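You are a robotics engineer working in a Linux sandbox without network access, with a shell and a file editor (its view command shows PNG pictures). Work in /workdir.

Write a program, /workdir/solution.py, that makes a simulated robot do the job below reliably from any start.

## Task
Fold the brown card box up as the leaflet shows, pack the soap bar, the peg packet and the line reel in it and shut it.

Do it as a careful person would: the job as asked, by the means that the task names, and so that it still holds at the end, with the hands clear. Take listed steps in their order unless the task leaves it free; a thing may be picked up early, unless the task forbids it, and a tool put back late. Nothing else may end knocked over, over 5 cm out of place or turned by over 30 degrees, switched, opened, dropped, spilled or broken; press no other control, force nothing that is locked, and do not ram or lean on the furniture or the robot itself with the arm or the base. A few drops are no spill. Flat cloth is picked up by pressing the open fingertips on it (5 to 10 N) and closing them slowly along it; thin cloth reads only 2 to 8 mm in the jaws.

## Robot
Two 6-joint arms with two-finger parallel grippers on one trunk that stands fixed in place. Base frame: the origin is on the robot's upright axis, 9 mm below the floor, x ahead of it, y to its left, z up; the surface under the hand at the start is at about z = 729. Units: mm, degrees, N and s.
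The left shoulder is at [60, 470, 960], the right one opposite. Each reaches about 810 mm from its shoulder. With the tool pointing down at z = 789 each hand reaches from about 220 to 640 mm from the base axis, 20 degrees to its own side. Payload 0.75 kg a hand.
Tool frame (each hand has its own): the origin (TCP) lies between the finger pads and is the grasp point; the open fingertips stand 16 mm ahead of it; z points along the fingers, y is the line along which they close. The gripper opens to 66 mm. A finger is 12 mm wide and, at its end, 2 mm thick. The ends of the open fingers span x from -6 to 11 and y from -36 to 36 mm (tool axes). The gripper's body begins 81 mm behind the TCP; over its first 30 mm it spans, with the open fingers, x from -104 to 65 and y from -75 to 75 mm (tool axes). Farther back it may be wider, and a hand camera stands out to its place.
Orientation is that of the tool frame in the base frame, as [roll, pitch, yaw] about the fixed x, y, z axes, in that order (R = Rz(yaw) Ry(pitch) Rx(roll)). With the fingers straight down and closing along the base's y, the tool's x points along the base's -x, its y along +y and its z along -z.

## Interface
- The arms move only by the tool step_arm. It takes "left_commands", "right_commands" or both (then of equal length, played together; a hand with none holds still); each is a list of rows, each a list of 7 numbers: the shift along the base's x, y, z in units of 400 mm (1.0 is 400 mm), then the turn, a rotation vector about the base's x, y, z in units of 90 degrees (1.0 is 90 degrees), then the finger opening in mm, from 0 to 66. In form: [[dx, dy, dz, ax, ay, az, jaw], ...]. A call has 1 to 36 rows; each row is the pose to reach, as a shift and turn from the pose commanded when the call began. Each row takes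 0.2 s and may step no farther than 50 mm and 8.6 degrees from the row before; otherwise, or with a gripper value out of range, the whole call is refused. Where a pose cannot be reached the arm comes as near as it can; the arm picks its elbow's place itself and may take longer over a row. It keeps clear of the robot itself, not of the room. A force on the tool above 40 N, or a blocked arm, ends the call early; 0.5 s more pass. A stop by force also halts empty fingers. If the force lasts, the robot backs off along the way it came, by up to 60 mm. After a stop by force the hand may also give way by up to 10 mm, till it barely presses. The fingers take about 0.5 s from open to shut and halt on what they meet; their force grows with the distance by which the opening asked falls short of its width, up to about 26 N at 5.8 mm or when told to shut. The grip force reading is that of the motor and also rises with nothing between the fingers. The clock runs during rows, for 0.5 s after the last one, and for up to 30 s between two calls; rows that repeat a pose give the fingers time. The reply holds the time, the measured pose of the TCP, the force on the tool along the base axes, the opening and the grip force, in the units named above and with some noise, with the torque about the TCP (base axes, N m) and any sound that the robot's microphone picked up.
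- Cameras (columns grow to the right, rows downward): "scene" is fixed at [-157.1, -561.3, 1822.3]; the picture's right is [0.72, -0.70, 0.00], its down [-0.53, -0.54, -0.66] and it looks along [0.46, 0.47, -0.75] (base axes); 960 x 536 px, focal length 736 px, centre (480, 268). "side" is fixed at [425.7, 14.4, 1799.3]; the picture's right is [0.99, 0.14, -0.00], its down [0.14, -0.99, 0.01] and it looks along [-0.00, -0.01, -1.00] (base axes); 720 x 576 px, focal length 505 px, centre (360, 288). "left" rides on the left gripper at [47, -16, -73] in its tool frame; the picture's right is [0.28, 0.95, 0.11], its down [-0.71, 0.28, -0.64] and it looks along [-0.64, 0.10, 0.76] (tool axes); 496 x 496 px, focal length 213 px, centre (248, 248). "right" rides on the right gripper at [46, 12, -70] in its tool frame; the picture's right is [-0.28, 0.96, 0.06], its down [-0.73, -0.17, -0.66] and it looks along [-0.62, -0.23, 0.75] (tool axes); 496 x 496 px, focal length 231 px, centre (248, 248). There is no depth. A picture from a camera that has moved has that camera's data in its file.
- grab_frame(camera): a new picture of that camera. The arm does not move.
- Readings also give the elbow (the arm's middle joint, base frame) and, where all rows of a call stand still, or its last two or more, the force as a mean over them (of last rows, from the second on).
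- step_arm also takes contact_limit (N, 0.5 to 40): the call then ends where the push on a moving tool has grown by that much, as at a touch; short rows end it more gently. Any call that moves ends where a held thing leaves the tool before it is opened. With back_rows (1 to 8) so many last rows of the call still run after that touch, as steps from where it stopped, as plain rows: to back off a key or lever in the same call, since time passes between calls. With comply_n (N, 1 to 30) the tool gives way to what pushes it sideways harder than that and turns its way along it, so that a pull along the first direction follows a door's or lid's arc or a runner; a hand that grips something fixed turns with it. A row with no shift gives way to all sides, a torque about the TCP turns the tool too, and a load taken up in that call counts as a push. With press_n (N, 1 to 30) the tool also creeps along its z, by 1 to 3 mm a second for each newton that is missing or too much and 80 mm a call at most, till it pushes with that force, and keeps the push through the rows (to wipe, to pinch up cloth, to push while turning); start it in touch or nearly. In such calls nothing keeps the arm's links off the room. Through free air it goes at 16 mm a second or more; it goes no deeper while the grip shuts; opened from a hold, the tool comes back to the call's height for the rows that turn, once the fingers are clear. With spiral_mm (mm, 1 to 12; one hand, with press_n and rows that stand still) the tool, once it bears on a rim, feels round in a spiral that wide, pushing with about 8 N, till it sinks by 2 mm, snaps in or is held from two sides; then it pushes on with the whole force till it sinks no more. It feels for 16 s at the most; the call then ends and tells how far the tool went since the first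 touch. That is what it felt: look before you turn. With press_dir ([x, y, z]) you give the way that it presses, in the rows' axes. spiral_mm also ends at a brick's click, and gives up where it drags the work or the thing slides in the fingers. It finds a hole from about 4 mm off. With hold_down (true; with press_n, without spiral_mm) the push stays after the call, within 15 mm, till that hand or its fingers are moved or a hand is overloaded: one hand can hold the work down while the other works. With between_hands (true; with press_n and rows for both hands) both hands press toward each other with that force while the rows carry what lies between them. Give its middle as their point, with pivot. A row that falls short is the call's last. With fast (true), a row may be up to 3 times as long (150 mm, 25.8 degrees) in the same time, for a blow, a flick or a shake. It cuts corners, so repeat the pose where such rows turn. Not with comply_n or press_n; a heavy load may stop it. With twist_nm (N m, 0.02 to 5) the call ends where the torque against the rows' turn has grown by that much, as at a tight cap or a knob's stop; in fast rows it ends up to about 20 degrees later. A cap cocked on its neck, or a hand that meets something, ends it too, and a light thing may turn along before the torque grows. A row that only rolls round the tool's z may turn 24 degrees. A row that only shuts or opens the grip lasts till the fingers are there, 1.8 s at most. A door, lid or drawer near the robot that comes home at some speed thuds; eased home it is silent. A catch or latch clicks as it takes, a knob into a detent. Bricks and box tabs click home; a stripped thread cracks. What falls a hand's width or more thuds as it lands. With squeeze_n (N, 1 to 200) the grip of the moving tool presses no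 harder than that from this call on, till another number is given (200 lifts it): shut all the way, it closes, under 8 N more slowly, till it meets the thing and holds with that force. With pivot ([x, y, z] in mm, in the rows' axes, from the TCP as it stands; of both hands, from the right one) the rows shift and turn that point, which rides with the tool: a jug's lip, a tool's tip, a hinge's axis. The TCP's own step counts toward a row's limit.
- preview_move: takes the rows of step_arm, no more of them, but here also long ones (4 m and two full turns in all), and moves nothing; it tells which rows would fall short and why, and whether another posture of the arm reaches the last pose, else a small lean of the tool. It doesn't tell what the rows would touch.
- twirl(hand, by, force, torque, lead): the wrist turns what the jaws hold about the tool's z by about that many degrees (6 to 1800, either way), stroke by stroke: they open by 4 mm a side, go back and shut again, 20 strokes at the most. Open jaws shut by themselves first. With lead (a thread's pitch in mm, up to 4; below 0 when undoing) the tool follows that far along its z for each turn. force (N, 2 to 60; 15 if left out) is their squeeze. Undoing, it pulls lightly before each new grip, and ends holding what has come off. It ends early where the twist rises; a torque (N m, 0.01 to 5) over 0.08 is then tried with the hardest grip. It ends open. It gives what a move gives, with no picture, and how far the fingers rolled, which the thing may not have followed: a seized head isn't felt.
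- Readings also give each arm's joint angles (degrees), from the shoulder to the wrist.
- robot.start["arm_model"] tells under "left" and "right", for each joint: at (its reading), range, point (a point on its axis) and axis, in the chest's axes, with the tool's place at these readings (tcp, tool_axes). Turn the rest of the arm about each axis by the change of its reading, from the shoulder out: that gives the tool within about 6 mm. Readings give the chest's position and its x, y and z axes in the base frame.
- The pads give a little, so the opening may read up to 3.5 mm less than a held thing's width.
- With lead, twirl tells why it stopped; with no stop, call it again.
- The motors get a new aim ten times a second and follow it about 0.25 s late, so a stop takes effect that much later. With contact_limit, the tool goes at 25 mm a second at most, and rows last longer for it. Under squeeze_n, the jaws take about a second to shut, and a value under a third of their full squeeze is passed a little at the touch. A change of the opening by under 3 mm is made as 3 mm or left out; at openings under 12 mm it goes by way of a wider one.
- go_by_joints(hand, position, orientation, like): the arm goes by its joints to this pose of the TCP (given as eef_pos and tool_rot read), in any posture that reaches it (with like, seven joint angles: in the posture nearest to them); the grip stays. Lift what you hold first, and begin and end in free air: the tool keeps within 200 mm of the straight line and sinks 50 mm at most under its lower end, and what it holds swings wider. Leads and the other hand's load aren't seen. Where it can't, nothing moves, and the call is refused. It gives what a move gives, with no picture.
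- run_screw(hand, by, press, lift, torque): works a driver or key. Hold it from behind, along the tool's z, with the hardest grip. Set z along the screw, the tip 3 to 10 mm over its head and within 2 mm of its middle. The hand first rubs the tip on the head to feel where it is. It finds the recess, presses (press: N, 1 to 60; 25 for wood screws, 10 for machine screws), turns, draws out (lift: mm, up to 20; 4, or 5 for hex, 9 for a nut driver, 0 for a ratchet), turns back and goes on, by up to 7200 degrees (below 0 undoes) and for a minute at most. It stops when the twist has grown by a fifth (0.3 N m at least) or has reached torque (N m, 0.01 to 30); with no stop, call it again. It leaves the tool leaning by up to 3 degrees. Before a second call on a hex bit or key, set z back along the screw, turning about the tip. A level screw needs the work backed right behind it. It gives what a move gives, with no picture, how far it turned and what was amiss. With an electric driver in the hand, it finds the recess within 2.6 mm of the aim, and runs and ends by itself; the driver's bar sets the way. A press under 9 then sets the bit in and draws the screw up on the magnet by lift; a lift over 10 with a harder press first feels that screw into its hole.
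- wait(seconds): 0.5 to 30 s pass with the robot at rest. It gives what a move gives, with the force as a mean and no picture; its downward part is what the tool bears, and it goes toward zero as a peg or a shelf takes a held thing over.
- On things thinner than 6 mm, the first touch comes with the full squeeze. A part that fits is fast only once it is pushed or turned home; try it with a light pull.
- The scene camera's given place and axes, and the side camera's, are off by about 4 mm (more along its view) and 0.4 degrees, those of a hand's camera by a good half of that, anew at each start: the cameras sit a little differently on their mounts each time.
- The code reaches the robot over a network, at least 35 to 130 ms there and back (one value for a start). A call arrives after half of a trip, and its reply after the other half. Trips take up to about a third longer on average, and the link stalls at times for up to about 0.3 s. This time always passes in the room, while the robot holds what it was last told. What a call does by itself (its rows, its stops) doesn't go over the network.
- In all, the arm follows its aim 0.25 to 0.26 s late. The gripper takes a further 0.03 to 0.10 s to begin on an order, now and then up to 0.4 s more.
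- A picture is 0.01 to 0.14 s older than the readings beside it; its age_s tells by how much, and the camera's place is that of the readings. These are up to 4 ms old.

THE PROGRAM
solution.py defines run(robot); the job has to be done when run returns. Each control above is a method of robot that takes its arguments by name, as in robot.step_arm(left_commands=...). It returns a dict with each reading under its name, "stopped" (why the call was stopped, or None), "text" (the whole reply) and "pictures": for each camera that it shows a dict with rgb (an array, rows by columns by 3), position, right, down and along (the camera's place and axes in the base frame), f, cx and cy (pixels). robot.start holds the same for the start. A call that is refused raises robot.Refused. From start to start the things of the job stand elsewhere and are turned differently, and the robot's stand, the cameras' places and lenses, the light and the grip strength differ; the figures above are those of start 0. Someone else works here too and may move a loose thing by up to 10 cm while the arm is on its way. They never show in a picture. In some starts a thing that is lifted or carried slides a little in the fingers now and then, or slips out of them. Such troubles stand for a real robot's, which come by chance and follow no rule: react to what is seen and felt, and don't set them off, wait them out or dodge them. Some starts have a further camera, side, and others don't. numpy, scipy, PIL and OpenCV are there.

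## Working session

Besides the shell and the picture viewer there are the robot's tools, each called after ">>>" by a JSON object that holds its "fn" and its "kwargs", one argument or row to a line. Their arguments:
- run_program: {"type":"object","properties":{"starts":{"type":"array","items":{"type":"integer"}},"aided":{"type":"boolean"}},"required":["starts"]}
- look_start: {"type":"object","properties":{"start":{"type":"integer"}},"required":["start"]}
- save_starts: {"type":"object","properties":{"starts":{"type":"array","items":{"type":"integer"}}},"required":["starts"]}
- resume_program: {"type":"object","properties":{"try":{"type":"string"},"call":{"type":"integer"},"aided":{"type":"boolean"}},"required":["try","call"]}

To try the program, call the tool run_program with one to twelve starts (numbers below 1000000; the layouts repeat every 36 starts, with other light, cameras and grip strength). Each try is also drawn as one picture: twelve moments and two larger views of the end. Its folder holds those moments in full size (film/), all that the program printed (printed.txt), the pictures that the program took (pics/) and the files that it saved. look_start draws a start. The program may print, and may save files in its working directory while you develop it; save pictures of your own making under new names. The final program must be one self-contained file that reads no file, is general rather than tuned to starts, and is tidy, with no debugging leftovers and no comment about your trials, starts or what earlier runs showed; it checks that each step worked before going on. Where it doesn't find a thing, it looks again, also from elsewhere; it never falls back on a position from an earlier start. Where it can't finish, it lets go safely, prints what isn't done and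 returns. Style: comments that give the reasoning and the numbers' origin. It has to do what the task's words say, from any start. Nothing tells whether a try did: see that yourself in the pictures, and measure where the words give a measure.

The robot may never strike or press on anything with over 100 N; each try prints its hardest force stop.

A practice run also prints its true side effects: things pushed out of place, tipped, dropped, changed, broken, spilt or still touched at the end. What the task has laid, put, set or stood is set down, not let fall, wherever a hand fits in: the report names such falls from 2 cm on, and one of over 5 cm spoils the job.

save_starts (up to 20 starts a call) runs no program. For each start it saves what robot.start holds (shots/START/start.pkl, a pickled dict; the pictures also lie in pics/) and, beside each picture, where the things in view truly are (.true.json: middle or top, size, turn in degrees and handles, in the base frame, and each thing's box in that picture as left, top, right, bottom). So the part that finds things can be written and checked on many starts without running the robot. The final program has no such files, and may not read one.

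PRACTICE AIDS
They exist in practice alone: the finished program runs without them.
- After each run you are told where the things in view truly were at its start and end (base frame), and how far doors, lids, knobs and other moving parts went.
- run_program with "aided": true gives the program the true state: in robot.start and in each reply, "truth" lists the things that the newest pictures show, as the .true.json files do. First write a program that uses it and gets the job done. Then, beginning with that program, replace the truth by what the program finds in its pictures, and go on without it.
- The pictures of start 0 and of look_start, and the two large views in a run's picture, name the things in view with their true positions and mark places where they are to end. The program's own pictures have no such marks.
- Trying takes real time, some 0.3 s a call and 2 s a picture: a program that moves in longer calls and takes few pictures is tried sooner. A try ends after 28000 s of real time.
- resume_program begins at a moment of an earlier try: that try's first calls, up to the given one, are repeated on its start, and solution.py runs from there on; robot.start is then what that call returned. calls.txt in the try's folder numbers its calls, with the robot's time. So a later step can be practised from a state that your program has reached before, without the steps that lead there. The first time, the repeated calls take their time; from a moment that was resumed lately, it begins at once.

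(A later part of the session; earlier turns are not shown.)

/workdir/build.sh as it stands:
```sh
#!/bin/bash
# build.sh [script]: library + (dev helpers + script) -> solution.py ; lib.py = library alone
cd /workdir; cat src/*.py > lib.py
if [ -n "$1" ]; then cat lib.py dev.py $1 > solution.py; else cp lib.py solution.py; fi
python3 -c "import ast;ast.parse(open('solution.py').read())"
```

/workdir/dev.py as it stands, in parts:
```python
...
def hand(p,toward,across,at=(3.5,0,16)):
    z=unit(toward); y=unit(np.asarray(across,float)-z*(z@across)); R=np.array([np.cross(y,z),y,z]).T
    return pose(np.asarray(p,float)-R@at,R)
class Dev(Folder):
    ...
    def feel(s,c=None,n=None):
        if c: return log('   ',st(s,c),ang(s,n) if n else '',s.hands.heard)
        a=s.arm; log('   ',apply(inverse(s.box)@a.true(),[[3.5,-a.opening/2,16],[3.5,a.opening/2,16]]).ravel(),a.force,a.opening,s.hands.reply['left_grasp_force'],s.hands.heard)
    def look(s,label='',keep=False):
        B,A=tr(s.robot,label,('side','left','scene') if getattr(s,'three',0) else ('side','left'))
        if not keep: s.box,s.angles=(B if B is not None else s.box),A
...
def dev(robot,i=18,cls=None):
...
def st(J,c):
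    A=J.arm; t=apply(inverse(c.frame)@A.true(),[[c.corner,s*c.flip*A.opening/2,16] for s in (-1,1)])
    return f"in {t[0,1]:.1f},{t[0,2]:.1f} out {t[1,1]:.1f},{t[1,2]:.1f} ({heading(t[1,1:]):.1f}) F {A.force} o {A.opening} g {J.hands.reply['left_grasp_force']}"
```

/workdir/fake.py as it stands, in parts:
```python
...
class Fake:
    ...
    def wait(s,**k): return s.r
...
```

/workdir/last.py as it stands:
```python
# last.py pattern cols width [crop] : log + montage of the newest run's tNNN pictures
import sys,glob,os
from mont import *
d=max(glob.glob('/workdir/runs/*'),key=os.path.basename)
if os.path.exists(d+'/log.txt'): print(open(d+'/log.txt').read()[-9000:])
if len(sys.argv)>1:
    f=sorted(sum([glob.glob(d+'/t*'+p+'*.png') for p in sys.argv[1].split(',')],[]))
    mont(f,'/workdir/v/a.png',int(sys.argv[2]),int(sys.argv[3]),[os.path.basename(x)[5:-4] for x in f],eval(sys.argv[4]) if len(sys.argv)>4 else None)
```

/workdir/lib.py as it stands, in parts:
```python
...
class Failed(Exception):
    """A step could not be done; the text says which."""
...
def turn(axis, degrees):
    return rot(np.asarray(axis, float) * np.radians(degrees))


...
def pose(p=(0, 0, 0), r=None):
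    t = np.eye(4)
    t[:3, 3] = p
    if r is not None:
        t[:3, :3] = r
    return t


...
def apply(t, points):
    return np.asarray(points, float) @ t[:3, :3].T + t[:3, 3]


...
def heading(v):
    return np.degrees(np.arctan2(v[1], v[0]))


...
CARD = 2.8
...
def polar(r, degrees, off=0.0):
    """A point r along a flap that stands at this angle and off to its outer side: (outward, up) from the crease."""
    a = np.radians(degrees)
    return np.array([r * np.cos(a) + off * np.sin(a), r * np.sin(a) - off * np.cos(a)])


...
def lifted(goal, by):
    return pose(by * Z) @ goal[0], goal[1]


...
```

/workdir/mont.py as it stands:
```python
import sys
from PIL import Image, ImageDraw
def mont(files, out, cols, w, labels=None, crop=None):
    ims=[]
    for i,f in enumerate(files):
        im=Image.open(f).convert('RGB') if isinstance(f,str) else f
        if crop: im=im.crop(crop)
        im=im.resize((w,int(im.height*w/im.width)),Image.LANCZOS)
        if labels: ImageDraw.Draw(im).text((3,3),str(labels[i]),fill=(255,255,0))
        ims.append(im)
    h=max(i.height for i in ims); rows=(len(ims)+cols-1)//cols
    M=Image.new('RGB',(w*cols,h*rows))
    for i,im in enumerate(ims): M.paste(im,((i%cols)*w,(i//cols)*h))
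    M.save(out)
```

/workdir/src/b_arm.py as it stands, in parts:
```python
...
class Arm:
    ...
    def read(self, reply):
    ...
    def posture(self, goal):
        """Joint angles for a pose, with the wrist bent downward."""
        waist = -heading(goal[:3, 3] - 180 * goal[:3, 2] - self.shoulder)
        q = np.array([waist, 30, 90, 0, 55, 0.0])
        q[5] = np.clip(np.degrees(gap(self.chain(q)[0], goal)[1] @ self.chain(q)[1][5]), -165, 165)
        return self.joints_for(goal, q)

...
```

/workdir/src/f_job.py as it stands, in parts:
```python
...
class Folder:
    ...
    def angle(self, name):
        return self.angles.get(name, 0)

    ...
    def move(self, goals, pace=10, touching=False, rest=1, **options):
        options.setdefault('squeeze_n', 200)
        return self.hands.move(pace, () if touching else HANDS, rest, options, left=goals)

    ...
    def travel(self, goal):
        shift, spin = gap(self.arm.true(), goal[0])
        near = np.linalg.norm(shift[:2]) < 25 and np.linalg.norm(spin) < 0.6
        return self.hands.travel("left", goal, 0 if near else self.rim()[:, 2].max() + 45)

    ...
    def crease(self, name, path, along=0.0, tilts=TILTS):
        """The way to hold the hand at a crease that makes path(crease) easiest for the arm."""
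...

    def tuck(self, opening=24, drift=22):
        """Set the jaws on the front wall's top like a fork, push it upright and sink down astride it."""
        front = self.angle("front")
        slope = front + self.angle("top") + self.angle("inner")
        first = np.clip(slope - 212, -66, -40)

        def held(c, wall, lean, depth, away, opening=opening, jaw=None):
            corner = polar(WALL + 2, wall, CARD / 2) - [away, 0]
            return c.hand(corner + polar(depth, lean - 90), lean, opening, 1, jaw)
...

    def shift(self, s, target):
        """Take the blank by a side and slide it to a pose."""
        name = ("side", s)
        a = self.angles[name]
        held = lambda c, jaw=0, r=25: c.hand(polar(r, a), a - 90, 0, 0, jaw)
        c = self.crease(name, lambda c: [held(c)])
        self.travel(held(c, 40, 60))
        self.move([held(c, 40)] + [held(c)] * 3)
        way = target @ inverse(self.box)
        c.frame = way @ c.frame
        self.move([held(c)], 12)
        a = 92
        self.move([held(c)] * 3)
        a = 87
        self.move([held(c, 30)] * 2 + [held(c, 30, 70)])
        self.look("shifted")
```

```bash
cd /workdir; python3 last.py side,left 4 400 | cut -c1-190 | grep -v "# crease"
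```

```text
resumed 631_79_58_154 [631.   79.   58.2 154.1]
327 begin [402.7 404.1 719.8] yaw -4.1 tilt 0 front=53.0 top=75.3 inner=3.3 s-=81.7 e--=81.3 e-+=77.7 s+=79.5 e+-=79.7 e++=79.0
334 shifted [381.  347.7 719.8] yaw -5.6 tilt 0 front=49.0 top=75.4 inner=2.9 s-=81.7 e--=80.1 e-+=77.7 s+=81.7 e+-=80.0 e++=79.0
    in 29.2,61.5 out 38.9,39.4 (45.4) F [  7.8 -12.2  -6.8] o 24.1 g 0.1 49 75 3 82 82 80 80 
    in 2.9,58.2 out 16.1,38.3 (67.3) F [ 6.6 -9.2 -5.9] o 23.8 g 0.1 47 78 3 82 82 80 79 
    in -9.5,56.4 out 7.1,39.0 (79.7) F [ 5.6 -8.2 -5.3] o 24.1 g 0.2 48 85 3 82 81 80 79 
    in -23.1,54.4 out -3.7,40.0 (95.3) F [ 5.7 -8.1 -3.8] o 24.1 g 0.2 50 94 4 81 81 80 80 
    in -30.9,54.0 out -10.6,41.2 (104.4) F [ 6.2 -8.  -2.9] o 24.1 g 0.6 50 95 4 81 81 80 80 
    in -36.4,54.7 out -15.1,43.4 (109.2) F [ 4.4 -8.1  1.7] o 24.1 g 0.4 53 95 4 81 81 84 85 
    in -42.7,54.8 out -20.7,45.1 (114.6) F [ 2.9 -7.6  4.3] o 24.1 g 0.5 58 96 4 81 81 91 92 
    in -42.2,52.1 out -19.5,44.0 (113.9) F [ 1.6 -7.2  7.9] o 24.1 g 0.4 56 102 4 86 86 93 94 
    in -42.3,49.2 out -19.1,42.8 (114.0) F [-0.2 -7.6 12.7] o 24.1 g 0.5 51 108 4 90 89 91 92 
    in -40.5,48.2 out -16.8,43.5 (111.1) F [-3.1 -7.5 19.9] o 24.1 g 0.1 48 110 4 91 90 88 89 
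    in -39.4,41.5 out -16.0,39.5 (112.0) F [ 1.7 -6.  11.6] o 23.5 g 0.1 31 116 5 90 90 86 86 
    in -43.0,18.5 out -19.2,18.6 (135.8) F [ 3.2 -3.1  5.4] o 23.8 g 0.0 0 136 7 85 82 84 84 
    in -26.0,14.8 out -26.0,14.8 (150.3) F [-6.3  4.   2.8] o 0.0 g 25.8 17 93 5 84 82 79 79 
    in -26.0,10.7 out -26.0,10.7 (157.7) F [ 1.4 -0.6  3.8] o 0.0 g 25.7 17 93 5 84 82 79 79 
    in -27.5,6.0 out -27.5,6.0 (167.8) F [ 6.4 -4.  -2.9] o 0.0 g 25.5 16 99 5 84 82 79 79 
    in -27.2,4.4 out -27.2,4.4 (170.7) F [ 7.5 -4.  -4.9] o 0.0 g 26.0 15 106 5 84 82 79 79 
369 tucked [394.7 433.3 719.8] yaw -7.7 tilt 0 front=15.3 top=105.8 inner=5.2 s-=84.0 e--=78.8 e-+=77.6 s+=81.6 e+-=78.7 e++=79.0
372 free [395.8 443.2 719.8] yaw -7.5 tilt 0 front=18.4 top=92.8 inner=5.0 s-=84.0 e--=78.7 e-+=77.6 s+=81.6 e+-=78.6 e++=79.0
```

```bash
cd /workdir
cat an8.py; python3 an8.py; cat util.py | head -40
```

```text
exec(open('lib.py').read()); exec(open('dev.py').read())
import util,sys
from mont import *
ims=[]
for i in range(36):
    s=util.start(i); T=util.truth(i); c,R=util.boxframe(T); v=View(s['pictures']['side'])
    k=4.;x,y=np.meshgrid(np.arange(850,50,-k),np.arange(750,-550,-k),indexing='ij')
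    im=sample(v.rgb,v.project(np.stack([x,y,0*x+c[2]],-1))).copy()
    im=np.clip(im*(170/np.percentile(im,90)),0,255).astype(np.uint8)
    px=lambda p:np.int32(np.c_[(750-p[:,1])/k,(850-p[:,0])/k])
    B=pose([370,60,0],turn(Z,0))
    for n in PANELS: cv2.polylines(im,[px(apply(B,np.c_[CUT[n][3],np.zeros(len(CUT[n][3]))]))],True,(0,255,255),1)
    ims.append(Image.fromarray(im))
mont(ims,'v/a.png',6,325,[str(i) for i in range(36)])
import json,glob,pickle,numpy as np,cv2
from PIL import Image
def truth(i):
    T={}
    for f in glob.glob(f'/workdir/shots/{i}/pics/*.true.json'):
        for t in json.load(open(f))['things']: T[t['name'].replace('brown card box ','')]=t
    return T
def start(i): return pickle.load(open(f'/workdir/shots/{i}/start.pkl','rb'))
def loadpic(f):
    f=f.replace('.png','')
    p=json.load(open(f+'.json'))
    for k in ('position','right','down','along'): p[k]=np.array(p[k])
    p['rgb']=np.array(Image.open(f+'.png').convert('RGB')); return p
def proj(p,X):
    d=X-p['position']; z=d@p['along']
    return np.stack([p['cx']+p['f']*(d@p['right'])/z,p['cy']+p['f']*(d@p['down'])/z],-1)
def boxframe(T):
    b=T['brown card box']; c=np.array(b['centre'])
    a=np.radians(b['yaw'])
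    if 'left back ear' in T and 'right front ear' in T and 'left front ear' in T and 'right back ear' in T:
        v=np.array(T['left back ear']['centre'])+T['right back ear']['centre']-np.array(T['left front ear']['centre'])-T['right front ear']['centre']
        a=np.arctan2(-v[0],v[1])
    return c,np.array([[np.cos(a),-np.sin(a),0],[np.sin(a),np.cos(a),0],[0,0,1]])
def rect(p,c,R,s=2,ur=(-170,170),vr=(-230,380),z=1.5):
    v,u=np.meshgrid(np.arange(vr[1],vr[0],-1/s),np.arange(ur[1],ur[0],-1/s))
    X=np.stack([u,v,np.full_like(u,z)],-1)@R.T+c
    q=(proj(p,X)-0.5).astype(np.float32)
    return cv2.remap(p['rgb'],q[...,0],q[...,1],cv2.INTER_CUBIC)
```

View /workdir/v/a.png

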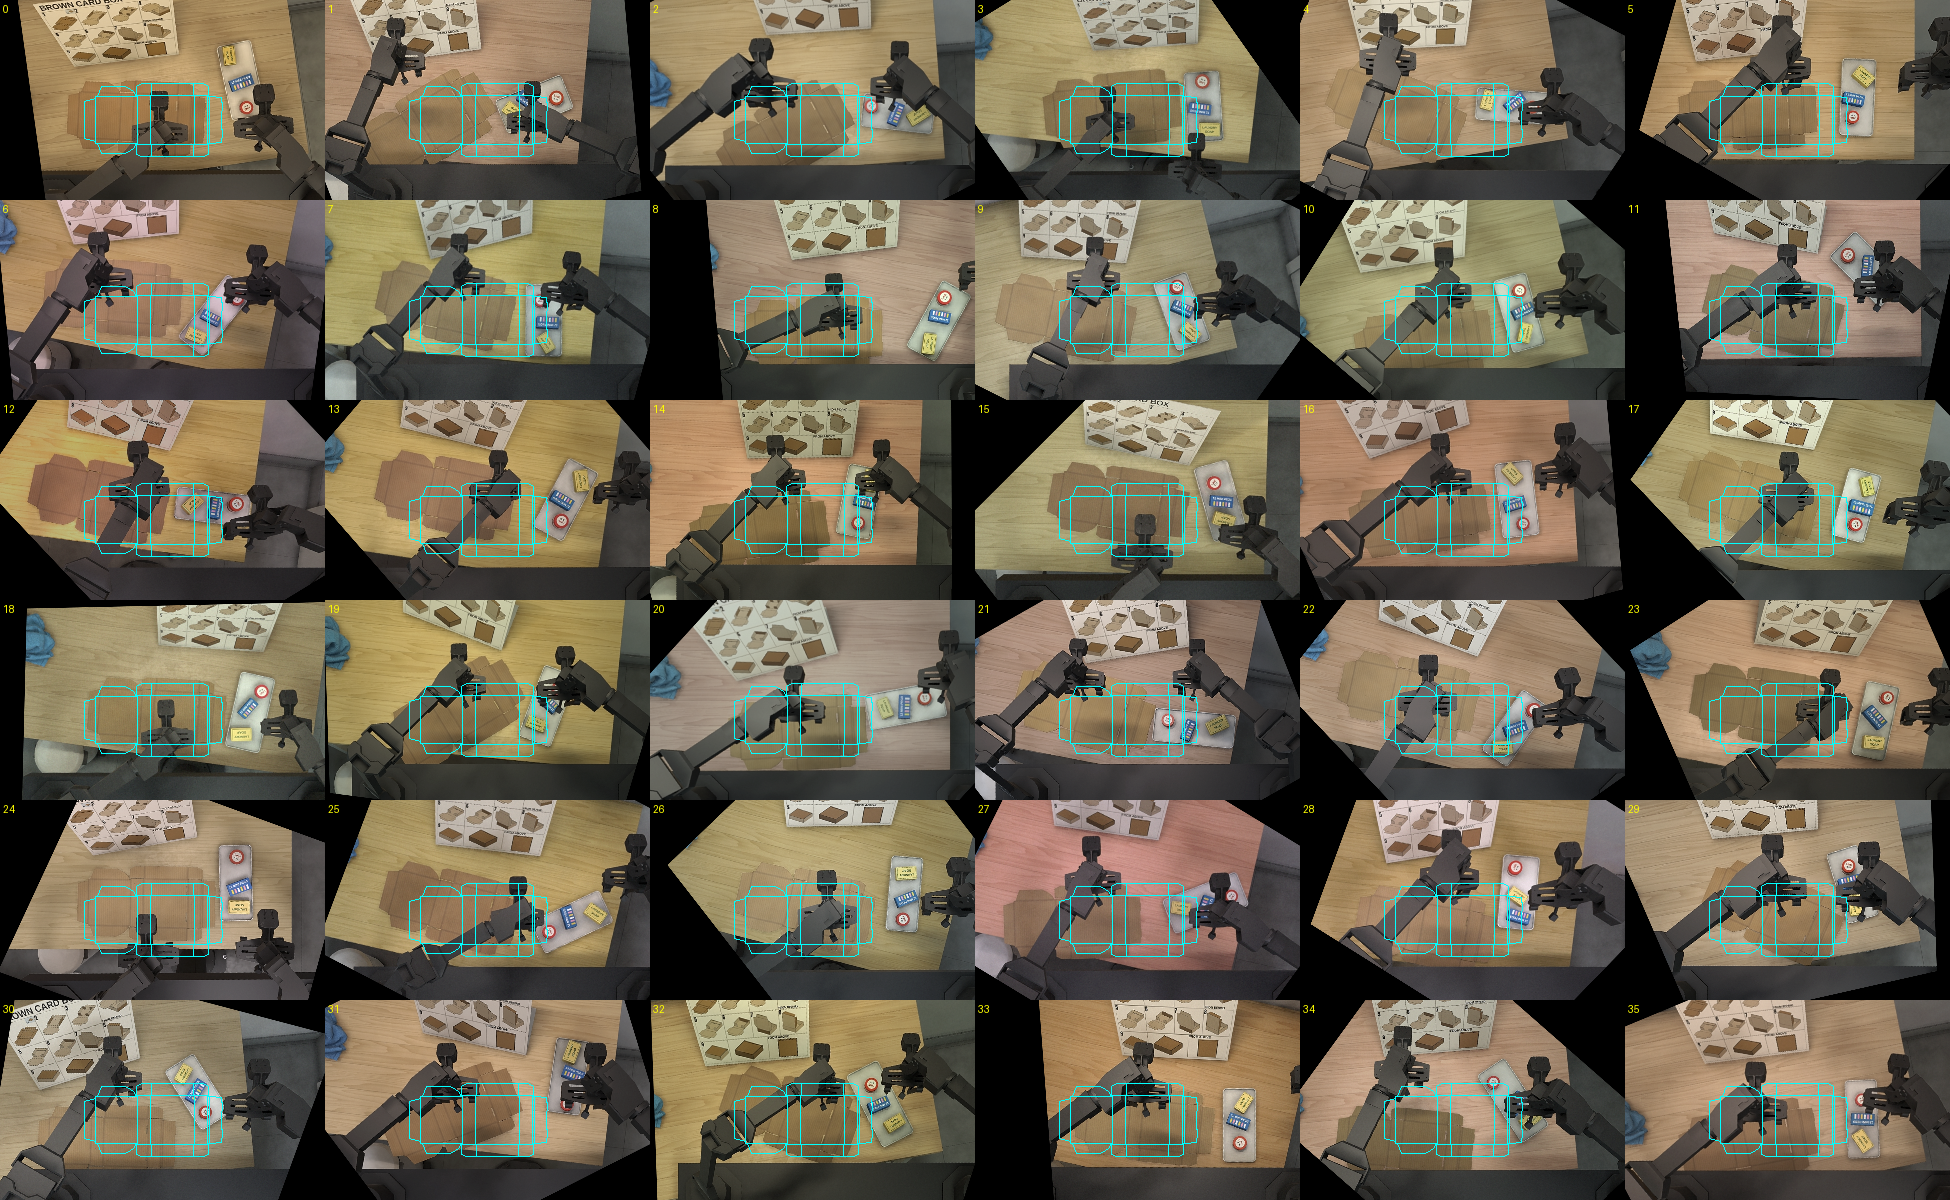

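```bash
cd /workdir
python3 - <<'E'
s=open('src/b_arm.py').read()
s=s.replace("waist = -heading(goal[:3, 3] - 180 * goal[:3, 2] - self.shoulder)","waist = self.axes[0, 2] * heading(goal[:3, 3] - 180 * goal[:3, 2] - self.shoulder)")
open('src/b_arm.py','w').write(s)
s=open('src/f_job.py').read()
s=s.replace("rest, options, left=goals)","rest, options, **{self.arm.hand: goals})").replace('self.hands.travel("left", goal','self.hands.travel(self.arm.hand, goal')
i=s.index("    def tuck("); j=s.index("    def shift(")
s=s[:i]+'''    def hold_down(self, point):
        """Press the shut left hand on the card."""
        at = apply(self.box, [*point, 17])
        down = (pose(at, turn(Z, heading(at - self.arm.shoulder)) @ np.diag([-1.0, 1, -1])), 0)
        self.travel(lifted(down, 8))
        self.move(down, 4, True)
        self.arm.push = -8 * Z
        self.move([down, down], 4, True)
        return down

    def tuck(self):
        """Set the jaws on the front wall's top like a fork, push it upright and sink down astride it."""
        front = self.angle("front")
        down = self.hold_down((0, 110))
        self.arm = self.hands.right

        def held(c, wall, lean, radius, opening, away=0):
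            return c.hand(polar(radius, wall, CARD / 2) + [away, 0], lean, opening, 1)

        def roll(c):
            keys = np.array([[front, -40, 38, 66], [89, -40, 38, 66], [89, -24, 36, 34], [89, -20, 24, 26], [89, -18, 10, 24]])
            return [held(c, *[np.interp(i, [0, 8, 14, 18, 22], k) for k in keys.T]) for i in range(23)]

        grip = lambda c, lean, jaw=0, z=12: c.hand([-5, z], lean, 0, 0, jaw)
        c = self.crease("front", lambda c: roll(c) + [grip(c, -18)])
        self.travel(lifted(held(c, front, -40, 38, 66, 30), 35))
        self.move([held(c, front, -40, 38, 66, 6)])
        self.feel(c, "front")
        for k in range(11):
            self.move(roll(c)[1 + 2 * k:3 + 2 * k], 20, True, 0)
            self.feel(c, "front")
            if self.arm.force[2] > 30:
                raise Failed("jam")
        self.hands.left.push = 0 * Z
        self.hands.move(left=lifted(down, 150))
        self.move([grip(c, -18)] * 6, 20, True)
        self.feel(c, "front")
        self.robot.wait(seconds=10)
        self.look("tucked", keep=True)
        self.move([grip(c, -18, 30), grip(c, -18, 30), grip(c, -18, 30), c.hand([20, 90], -18, 30)])
        self.look("free")
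        self.arm = self.hands.left

'''+s[j:]
open('src/f_job.py','w').write(s)
s=open('dev.py').read()
s=s.replace("J.hands.reply['left_grasp_force']","J.hands.reply[A.hand+'_grasp_force']").replace("else ('side','left'))","else ('side',s.arm.hand))")
open('dev.py','w').write(s)
E
cat > x/f1.py <<'E'
def main(robot):
    J=dev(robot); J.look('begin')
    if J.fake:
        J.box=pose([345,195,720],turn(Z,5)); J.look=lambda *a,**k:0; J.angles={('side',1):82,('side',-1):82,'front':50,'top':80,**{('ear',s,e):80 for s in (1,-1) for e in (1,-1)}}
    else: J.shift(1,pose([345,195,J.box[2,3]],turn(Z,5)))
    J.tuck()
E
./build.sh x/f1.py; python3 fake.py 18 | tail -5; cut -c1-150 /tmp/fk/log.txt
```

```text
18 ok 19 30
0 begin [391.9  46.  720. ] yaw -3.8 tilt 0 
  # crease front 12.7 (10, -1)
    in -19.0,70.6 out 31.5,28.1 (41.7) F [ 0.3 -0.4 -1.1] o 66.0 g 0.0 -0 -0 -0 0 0 -0 -0 
    in -30.2,74.5 out 20.4,32.0 (57.5) F [ 0.3 -0.4 -1.1] o 66.0 g 0.0 -0 -0 -0 0 0 -0 -0 
    in -35.9,77.4 out 14.7,35.0 (67.3) F [ 0.3 -0.4 -1.1] o 66.0 g 0.0 -0 -0 -0 0 0 -0 -0 
    in -42.1,79.4 out 8.5,37.0 (77.1) F [ 0.3 -0.4 -1.1] o 66.0 g 0.0 -0 -0 -0 0 0 -0 -0 
    in -48.5,80.3 out 2.1,37.9 (86.8) F [ 0.3 -0.4 -1.1] o 66.0 g 0.0 -0 -0 -0 0 0 -0 -0 
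    in -43.4,68.7 out 2.1,37.2 (86.8) F [ 0.3 -0.4 -1.1] o 55.333333333333336 g 0.0 -0 -0 -0 0 0 -0 -0 
    in -36.9,58.5 out 2.1,36.6 (86.7) F [ 0.3 -0.4 -1.1] o 44.66666666666667 g 0.0 -0 -0 -0 0 0 -0 -0 
    in -29.0,49.7 out 2.1,35.9 (86.7) F [ 0.3 -0.4 -1.1] o 34.0 g 0.0 -0 -0 -0 0 0 -0 -0 
    in -25.9,41.1 out 2.0,29.9 (86.2) F [ 0.3 -0.4 -1.1] o 30.0 g 0.0 -0 -0 -0 0 0 -0 -0 
    in -22.6,32.8 out 1.9,23.9 (85.5) F [ 0.3 -0.4 -1.1] o 26.0 g 0.0 -0 -0 -0 0 0 -0 -0 
    in -21.9,25.0 out 1.7,16.9 (84.1) F [ 0.3 -0.4 -1.1] o 25.0 g 0.0 -0 -0 -0 0 0 -0 -0 
    in -21.2,17.3 out 1.6,9.9 (80.7) F [ 0.3 -0.4 -1.1] o 24.0 g 0.0 -0 -0 -0 0 0 -0 -0 
    in -4.9,11.9 out -4.9,11.9 (112.3) F [ 0.3 -0.4 -1.1] o 0.0 g 0.0 -0 -0 -0 0 0 -0 -0 
```

>>> {"fn": "resume_program", "kwargs": {
  "try": "062_start18",
  "call": 327,
  "aided": true
}}

```text
start 18: the program ran to its end; ended at 694 s after 46 calls; force stops 1, the hardest at 40 N; side effects: none; picture: runs/064_start18/film.png
truly, at the start (base frame, mm): brown card box middle [392.0, 46.0, 720.0], turned -4.0 degrees; soap bar middle [319.0, -212.0, 734.0], turned 91.0 degrees; brown card box inside top [392.0, 48.0, 721.0], turned -4.0 degrees; peg packet middle [422.0, -238.0, 734.0], turned -42.0 degrees; line reel middle [489.0, -291.0, 734.0], turned 123.0 degrees; small white tray middle [406.0, -248.0, 725.0], turned -103.0 degrees; brown card box inner wall middle [381.0, -126.0, 720.0], turned to -0.0 degrees (shut 90.0, open 0.0); brown card box left side middle [270.0, 54.0, 720.0], turned to 0.0 degrees (shut 90.0, open 0.0); brown card box wall top middle [382.0, -97.0, 720.0], turned to -0.0 degrees (shut 90.0, open 0.0); brown card box back wall middle [399.0, 161.0, 720.0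], turned to -0.0 degrees (shut 90.0, open 0.0); brown card box left back ear middle [278.0, 168.0, 720.0], turned to 0.0 degrees (shut 90.0, open 0.0); brown card box front wall middle [384.0, -69.0, 720.0], turned to -0.0 degrees (shut 90.0, open 0.0); brown card box left front ear middle [263.0, -61.0, 720.0], turned to -0.0 degrees (shut 90.0, open 0.0); brown card box right side middle [514.0, 38.0, 720.0], turned to 0.0 degrees (shut 90.0, open 0.0); brown card box right front ear middle [506.0, -77.0, 720.0], turned to -0.0 degrees (shut 90.0, open 0.0); brown card box right back ear middle [521.0, 152.0, 720.0], turned to 0.0 degrees (shut 90.0, open 0.0)
truly, at the end (base frame, mm): brown card box middle [345.0, 216.0, 720.0], turned 6.0 degrees; soap bar middle [319.0, -212.0, 734.0], turned 91.0 degrees; brown card box inside top [345.0, 218.0, 721.0], turned 6.0 degrees; peg packet middle [422.0, -238.0, 734.0], turned -42.0 degrees; line reel middle [489.0, -291.0, 734.0], turned 123.0 degrees; brown card box inner wall middle [355.0, 115.0, 775.0], turned to 5.0 degrees (shut 90.0, open 0.0); brown card box wall top middle [358.0, 93.0, 757.0], turned to 93.3 degrees (shut 90.0, open 0.0); brown card box front wall middle [356.0, 109.0, 737.0], turned to 43.0 degrees (shut 90.0, open 0.0); brown card box right front ear middle [426.0, 133.0, 749.0], turned to 78.8 degrees (shut 90.0, open 0.0); brown card box left front ear middle [284.0, 119.0, 748.0], turned to 80.3 degrees (shut 90.0, open 0.0); brown card box right back ear middle [408.0, 315.0, 749.0], turned to 78.8 degrees (shut 90.0, open 0.0); brown card box left back ear middle [264.0, 300.0, 748.0], turned to 77.5 degrees (shut 90.0, open 0.0); brown card box back wall middle [333.0, 331.0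, 720.0], turned to -0.1 degrees (shut 90.0, open 0.0); brown card box right side middle [445.0, 227.0, 745.0], turned to 81.7 degrees (shut 90.0, open 0.0); brown card box left side middle [246.0, 206.0, 745.0], turned to 84.0 degrees (shut 90.0, open 0.0); brown card box lid middle [322.0, 439.0, 720.0], turned to 0.1 degrees (shut 90.0, open 0.0)
truly, parts that move: brown card box inner wall turns from 90 (shut) to 0 (open) degrees: -0 at the start, -0 to 11.5 on the way, 5 at the end; brown card box left side turns from 90 (shut) to 0 (open) degrees: 0 at the start, 0 to 90.2 on the way, 84 at the end; brown card box wall top turns from 90 (shut) to 0 (open) degrees: -0 at the start, -0 to 97 on the way, 93.3 at the end; brown card box back wall turns from 90 (shut) to 0 (open) degrees: -0 at the start, -0.1 to 0.3 on the way, -0.1 at the end; brown card box left back ear turns from 90 (shut) to 0 (open) degrees: 0 at the start, 0 to 77.7 on the way, 77.5 at the end; brown card box front wall turns from 90 (shut) to 0 (open) degrees: -0 at the start, -0 to 92 on the way, 43 at the end; brown card box left front ear turns from 90 (shut) to 0 (open) degrees: -0 at the start, -0 to 112 on the way, 80.3 at the end; brown card box right side turns from 90 (shut) to 0 (open) degrees: 0 at the start, 0 to 91.4 on the way, 81.7 at the end
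MOVE 674.1 stopped in row 2 (right hand): the force on the tool passed its limit at 40 N (the readings are from after the stop); the commanded pose is now the measured one []
```

```bash
cd /workdir; python3 last.py side,right 4 400 | cut -c1-190
```

```text
resumed 631_79_58_154 [631.   79.   58.2 154.1]
327 begin [402.6 404.1 719.8] yaw -4.0 tilt 0 front=53.0 top=75.3 inner=3.3 s-=81.7 e--=81.3 e-+=77.7 s+=79.5 e+-=79.7 e++=79.0
  # crease s+ 0.3 (0, 1)
334 shifted [347.2 190.4 719.8] yaw 4.6 tilt 0 front=48.8 top=75.8 inner=2.9 s-=81.7 e--=80.0 e-+=77.7 s+=81.7 e+-=80.0 e++=79.0
  # crease front 11.8 (10, -1)
    in -17.5,65.8 out 33.4,23.8 (35.5) F [-5.8 -8.9  3.4] o 66.0 g 0.0 49 76 3 82 82 80 80 
    in -28.7,70.7 out 22.0,28.5 (52.4) F [ -6.1 -10.9   4.3] o 66.0 g 0.1 54 76 3 81 81 81 81 
    in -32.4,73.1 out 18.4,30.9 (59.3) F [ -5.9 -11.7   3.4] o 66.0 g 0.1 60 76 3 80 80 82 82 
    in -39.1,74.6 out 11.7,32.5 (70.2) F [ -7.6 -15.3   3.6] o 66.0 g 0.0 72 76 3 80 79 86 86 
    in -44.7,75.4 out 6.3,33.4 (79.4) F [ -7.7 -16.    4.5] o 66.0 g 0.0 81 74 3 80 79 98 99 
    in -42.1,67.3 out 2.8,36.1 (85.5) F [ -7.7 -14.6   4.1] o 54.7 g 0.8 87 71 4 81 80 106 106 
    in -37.3,62.2 out 1.8,39.7 (87.4) F [ -7.7 -14.4   4.8] o 45.2 g 0.4 90 72 4 82 82 109 110 
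    in -31.9,57.7 out -0.4,43.0 (90.5) F [ -8.1 -16.7   8.2] o 34.7 g 2.5 92 73 6 84 84 ? 113 
    in -31.1,56.5 out -1.2,43.6 (91.6) F [-10.2 -22.2  14. ] o 32.6 g 8.2 92 73 9 84 84 ? 114 
    in -31.2,55.6 out -1.4,43.7 (91.9) F [-12.2 -23.4  17.5] o 32.0 g 18.8 92 73 12 85 85 ? 114 
    in -29.9,54.7 out -3.2,44.6 (94.1) F [ -3.9 -11.3  22.3] o 28.6 g 12.5 92 76 9 86 86 ? 114 
    in -30.6,54.1 out -2.6,43.7 (93.4) F [ 0.4  0.2 -1. ] o 29.9 g 4.0 90 83 6 88 88 ? 112 
    in -20.5,52.3 out -20.5,52.3 (111.4) F [ 1.1  0.4 26.8] o 0.0 g 26.1 85 97 2 90 91 ? 98 
368 tucked [348.8 211.4 719.7] yaw 6.4 tilt 0 front=84.6 top=97.0 inner=2.3 s-=90.2 e--=80.0? e-+=77.5 s+=90.6 e+-=96.8 e++=78.8
371 free [345.  216.4 719.8] yaw 6.0 tilt 0 front=43.0 top=93.3 inner=5.0 s-=84.0 e--=80.0? e-+=77.5 s+=81.7 e+-=78.8 e++=78.8
```

```bash
cd /workdir; ls runs/061_start18/*.png runs/061_start18/pics | head -60; python3 - <<'E'
from mont import *
import glob
f=sorted(glob.glob('runs/061_start18/t*left*.png'))[:2]+sorted(glob.glob('runs/054_start18/t*left_tucked.png'))+sorted(glob.glob('runs/060_start18/t*left_tucked.png'))
from PIL import Image
import numpy as np
ims=[Image.fromarray(np.uint8(np.clip((np.array(Image.open(x).convert('RGB'))/255.)**.6*290,0,255))) for x in f]
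mont(ims,'v/a.png',2,800,None)
E
```

```text
runs/061_start18/film.png
runs/061_start18/t001_side_begin.png
runs/061_start18/t002_left_begin.png
runs/061_start18/t003_side_moved.png
runs/061_start18/t004_left_moved.png
runs/061_start18/t005_side_near.png
runs/061_start18/t006_left_near.png
runs/061_start18/t007_side_pressed.png
runs/061_start18/t008_left_pressed.png
runs/061_start18/t009_side_off.png
runs/061_start18/t010_left_off.png
runs/061_start18/t011_side_free.png
runs/061_start18/t012_left_free.png

runs/061_start18/pics:
462_side.json
462_side.png
463_left.json
463_left.png
465_side.json
465_side.png
466_left.json
466_left.png
471_side.json
471_side.png
472_left.json
472_left.png
473_right.json
473_right.png
478_left.json
478_left.png
480_left.json
480_left.png
482_left.json
482_left.png
484_left.json
484_left.png
486_left.json
486_left.png
487_side.json
487_side.png
488_left.json
488_left.png
490_side.json
490_side.png
491_left.json
491_left.png
493_side.json
493_side.png
494_left.json
494_left.png
```

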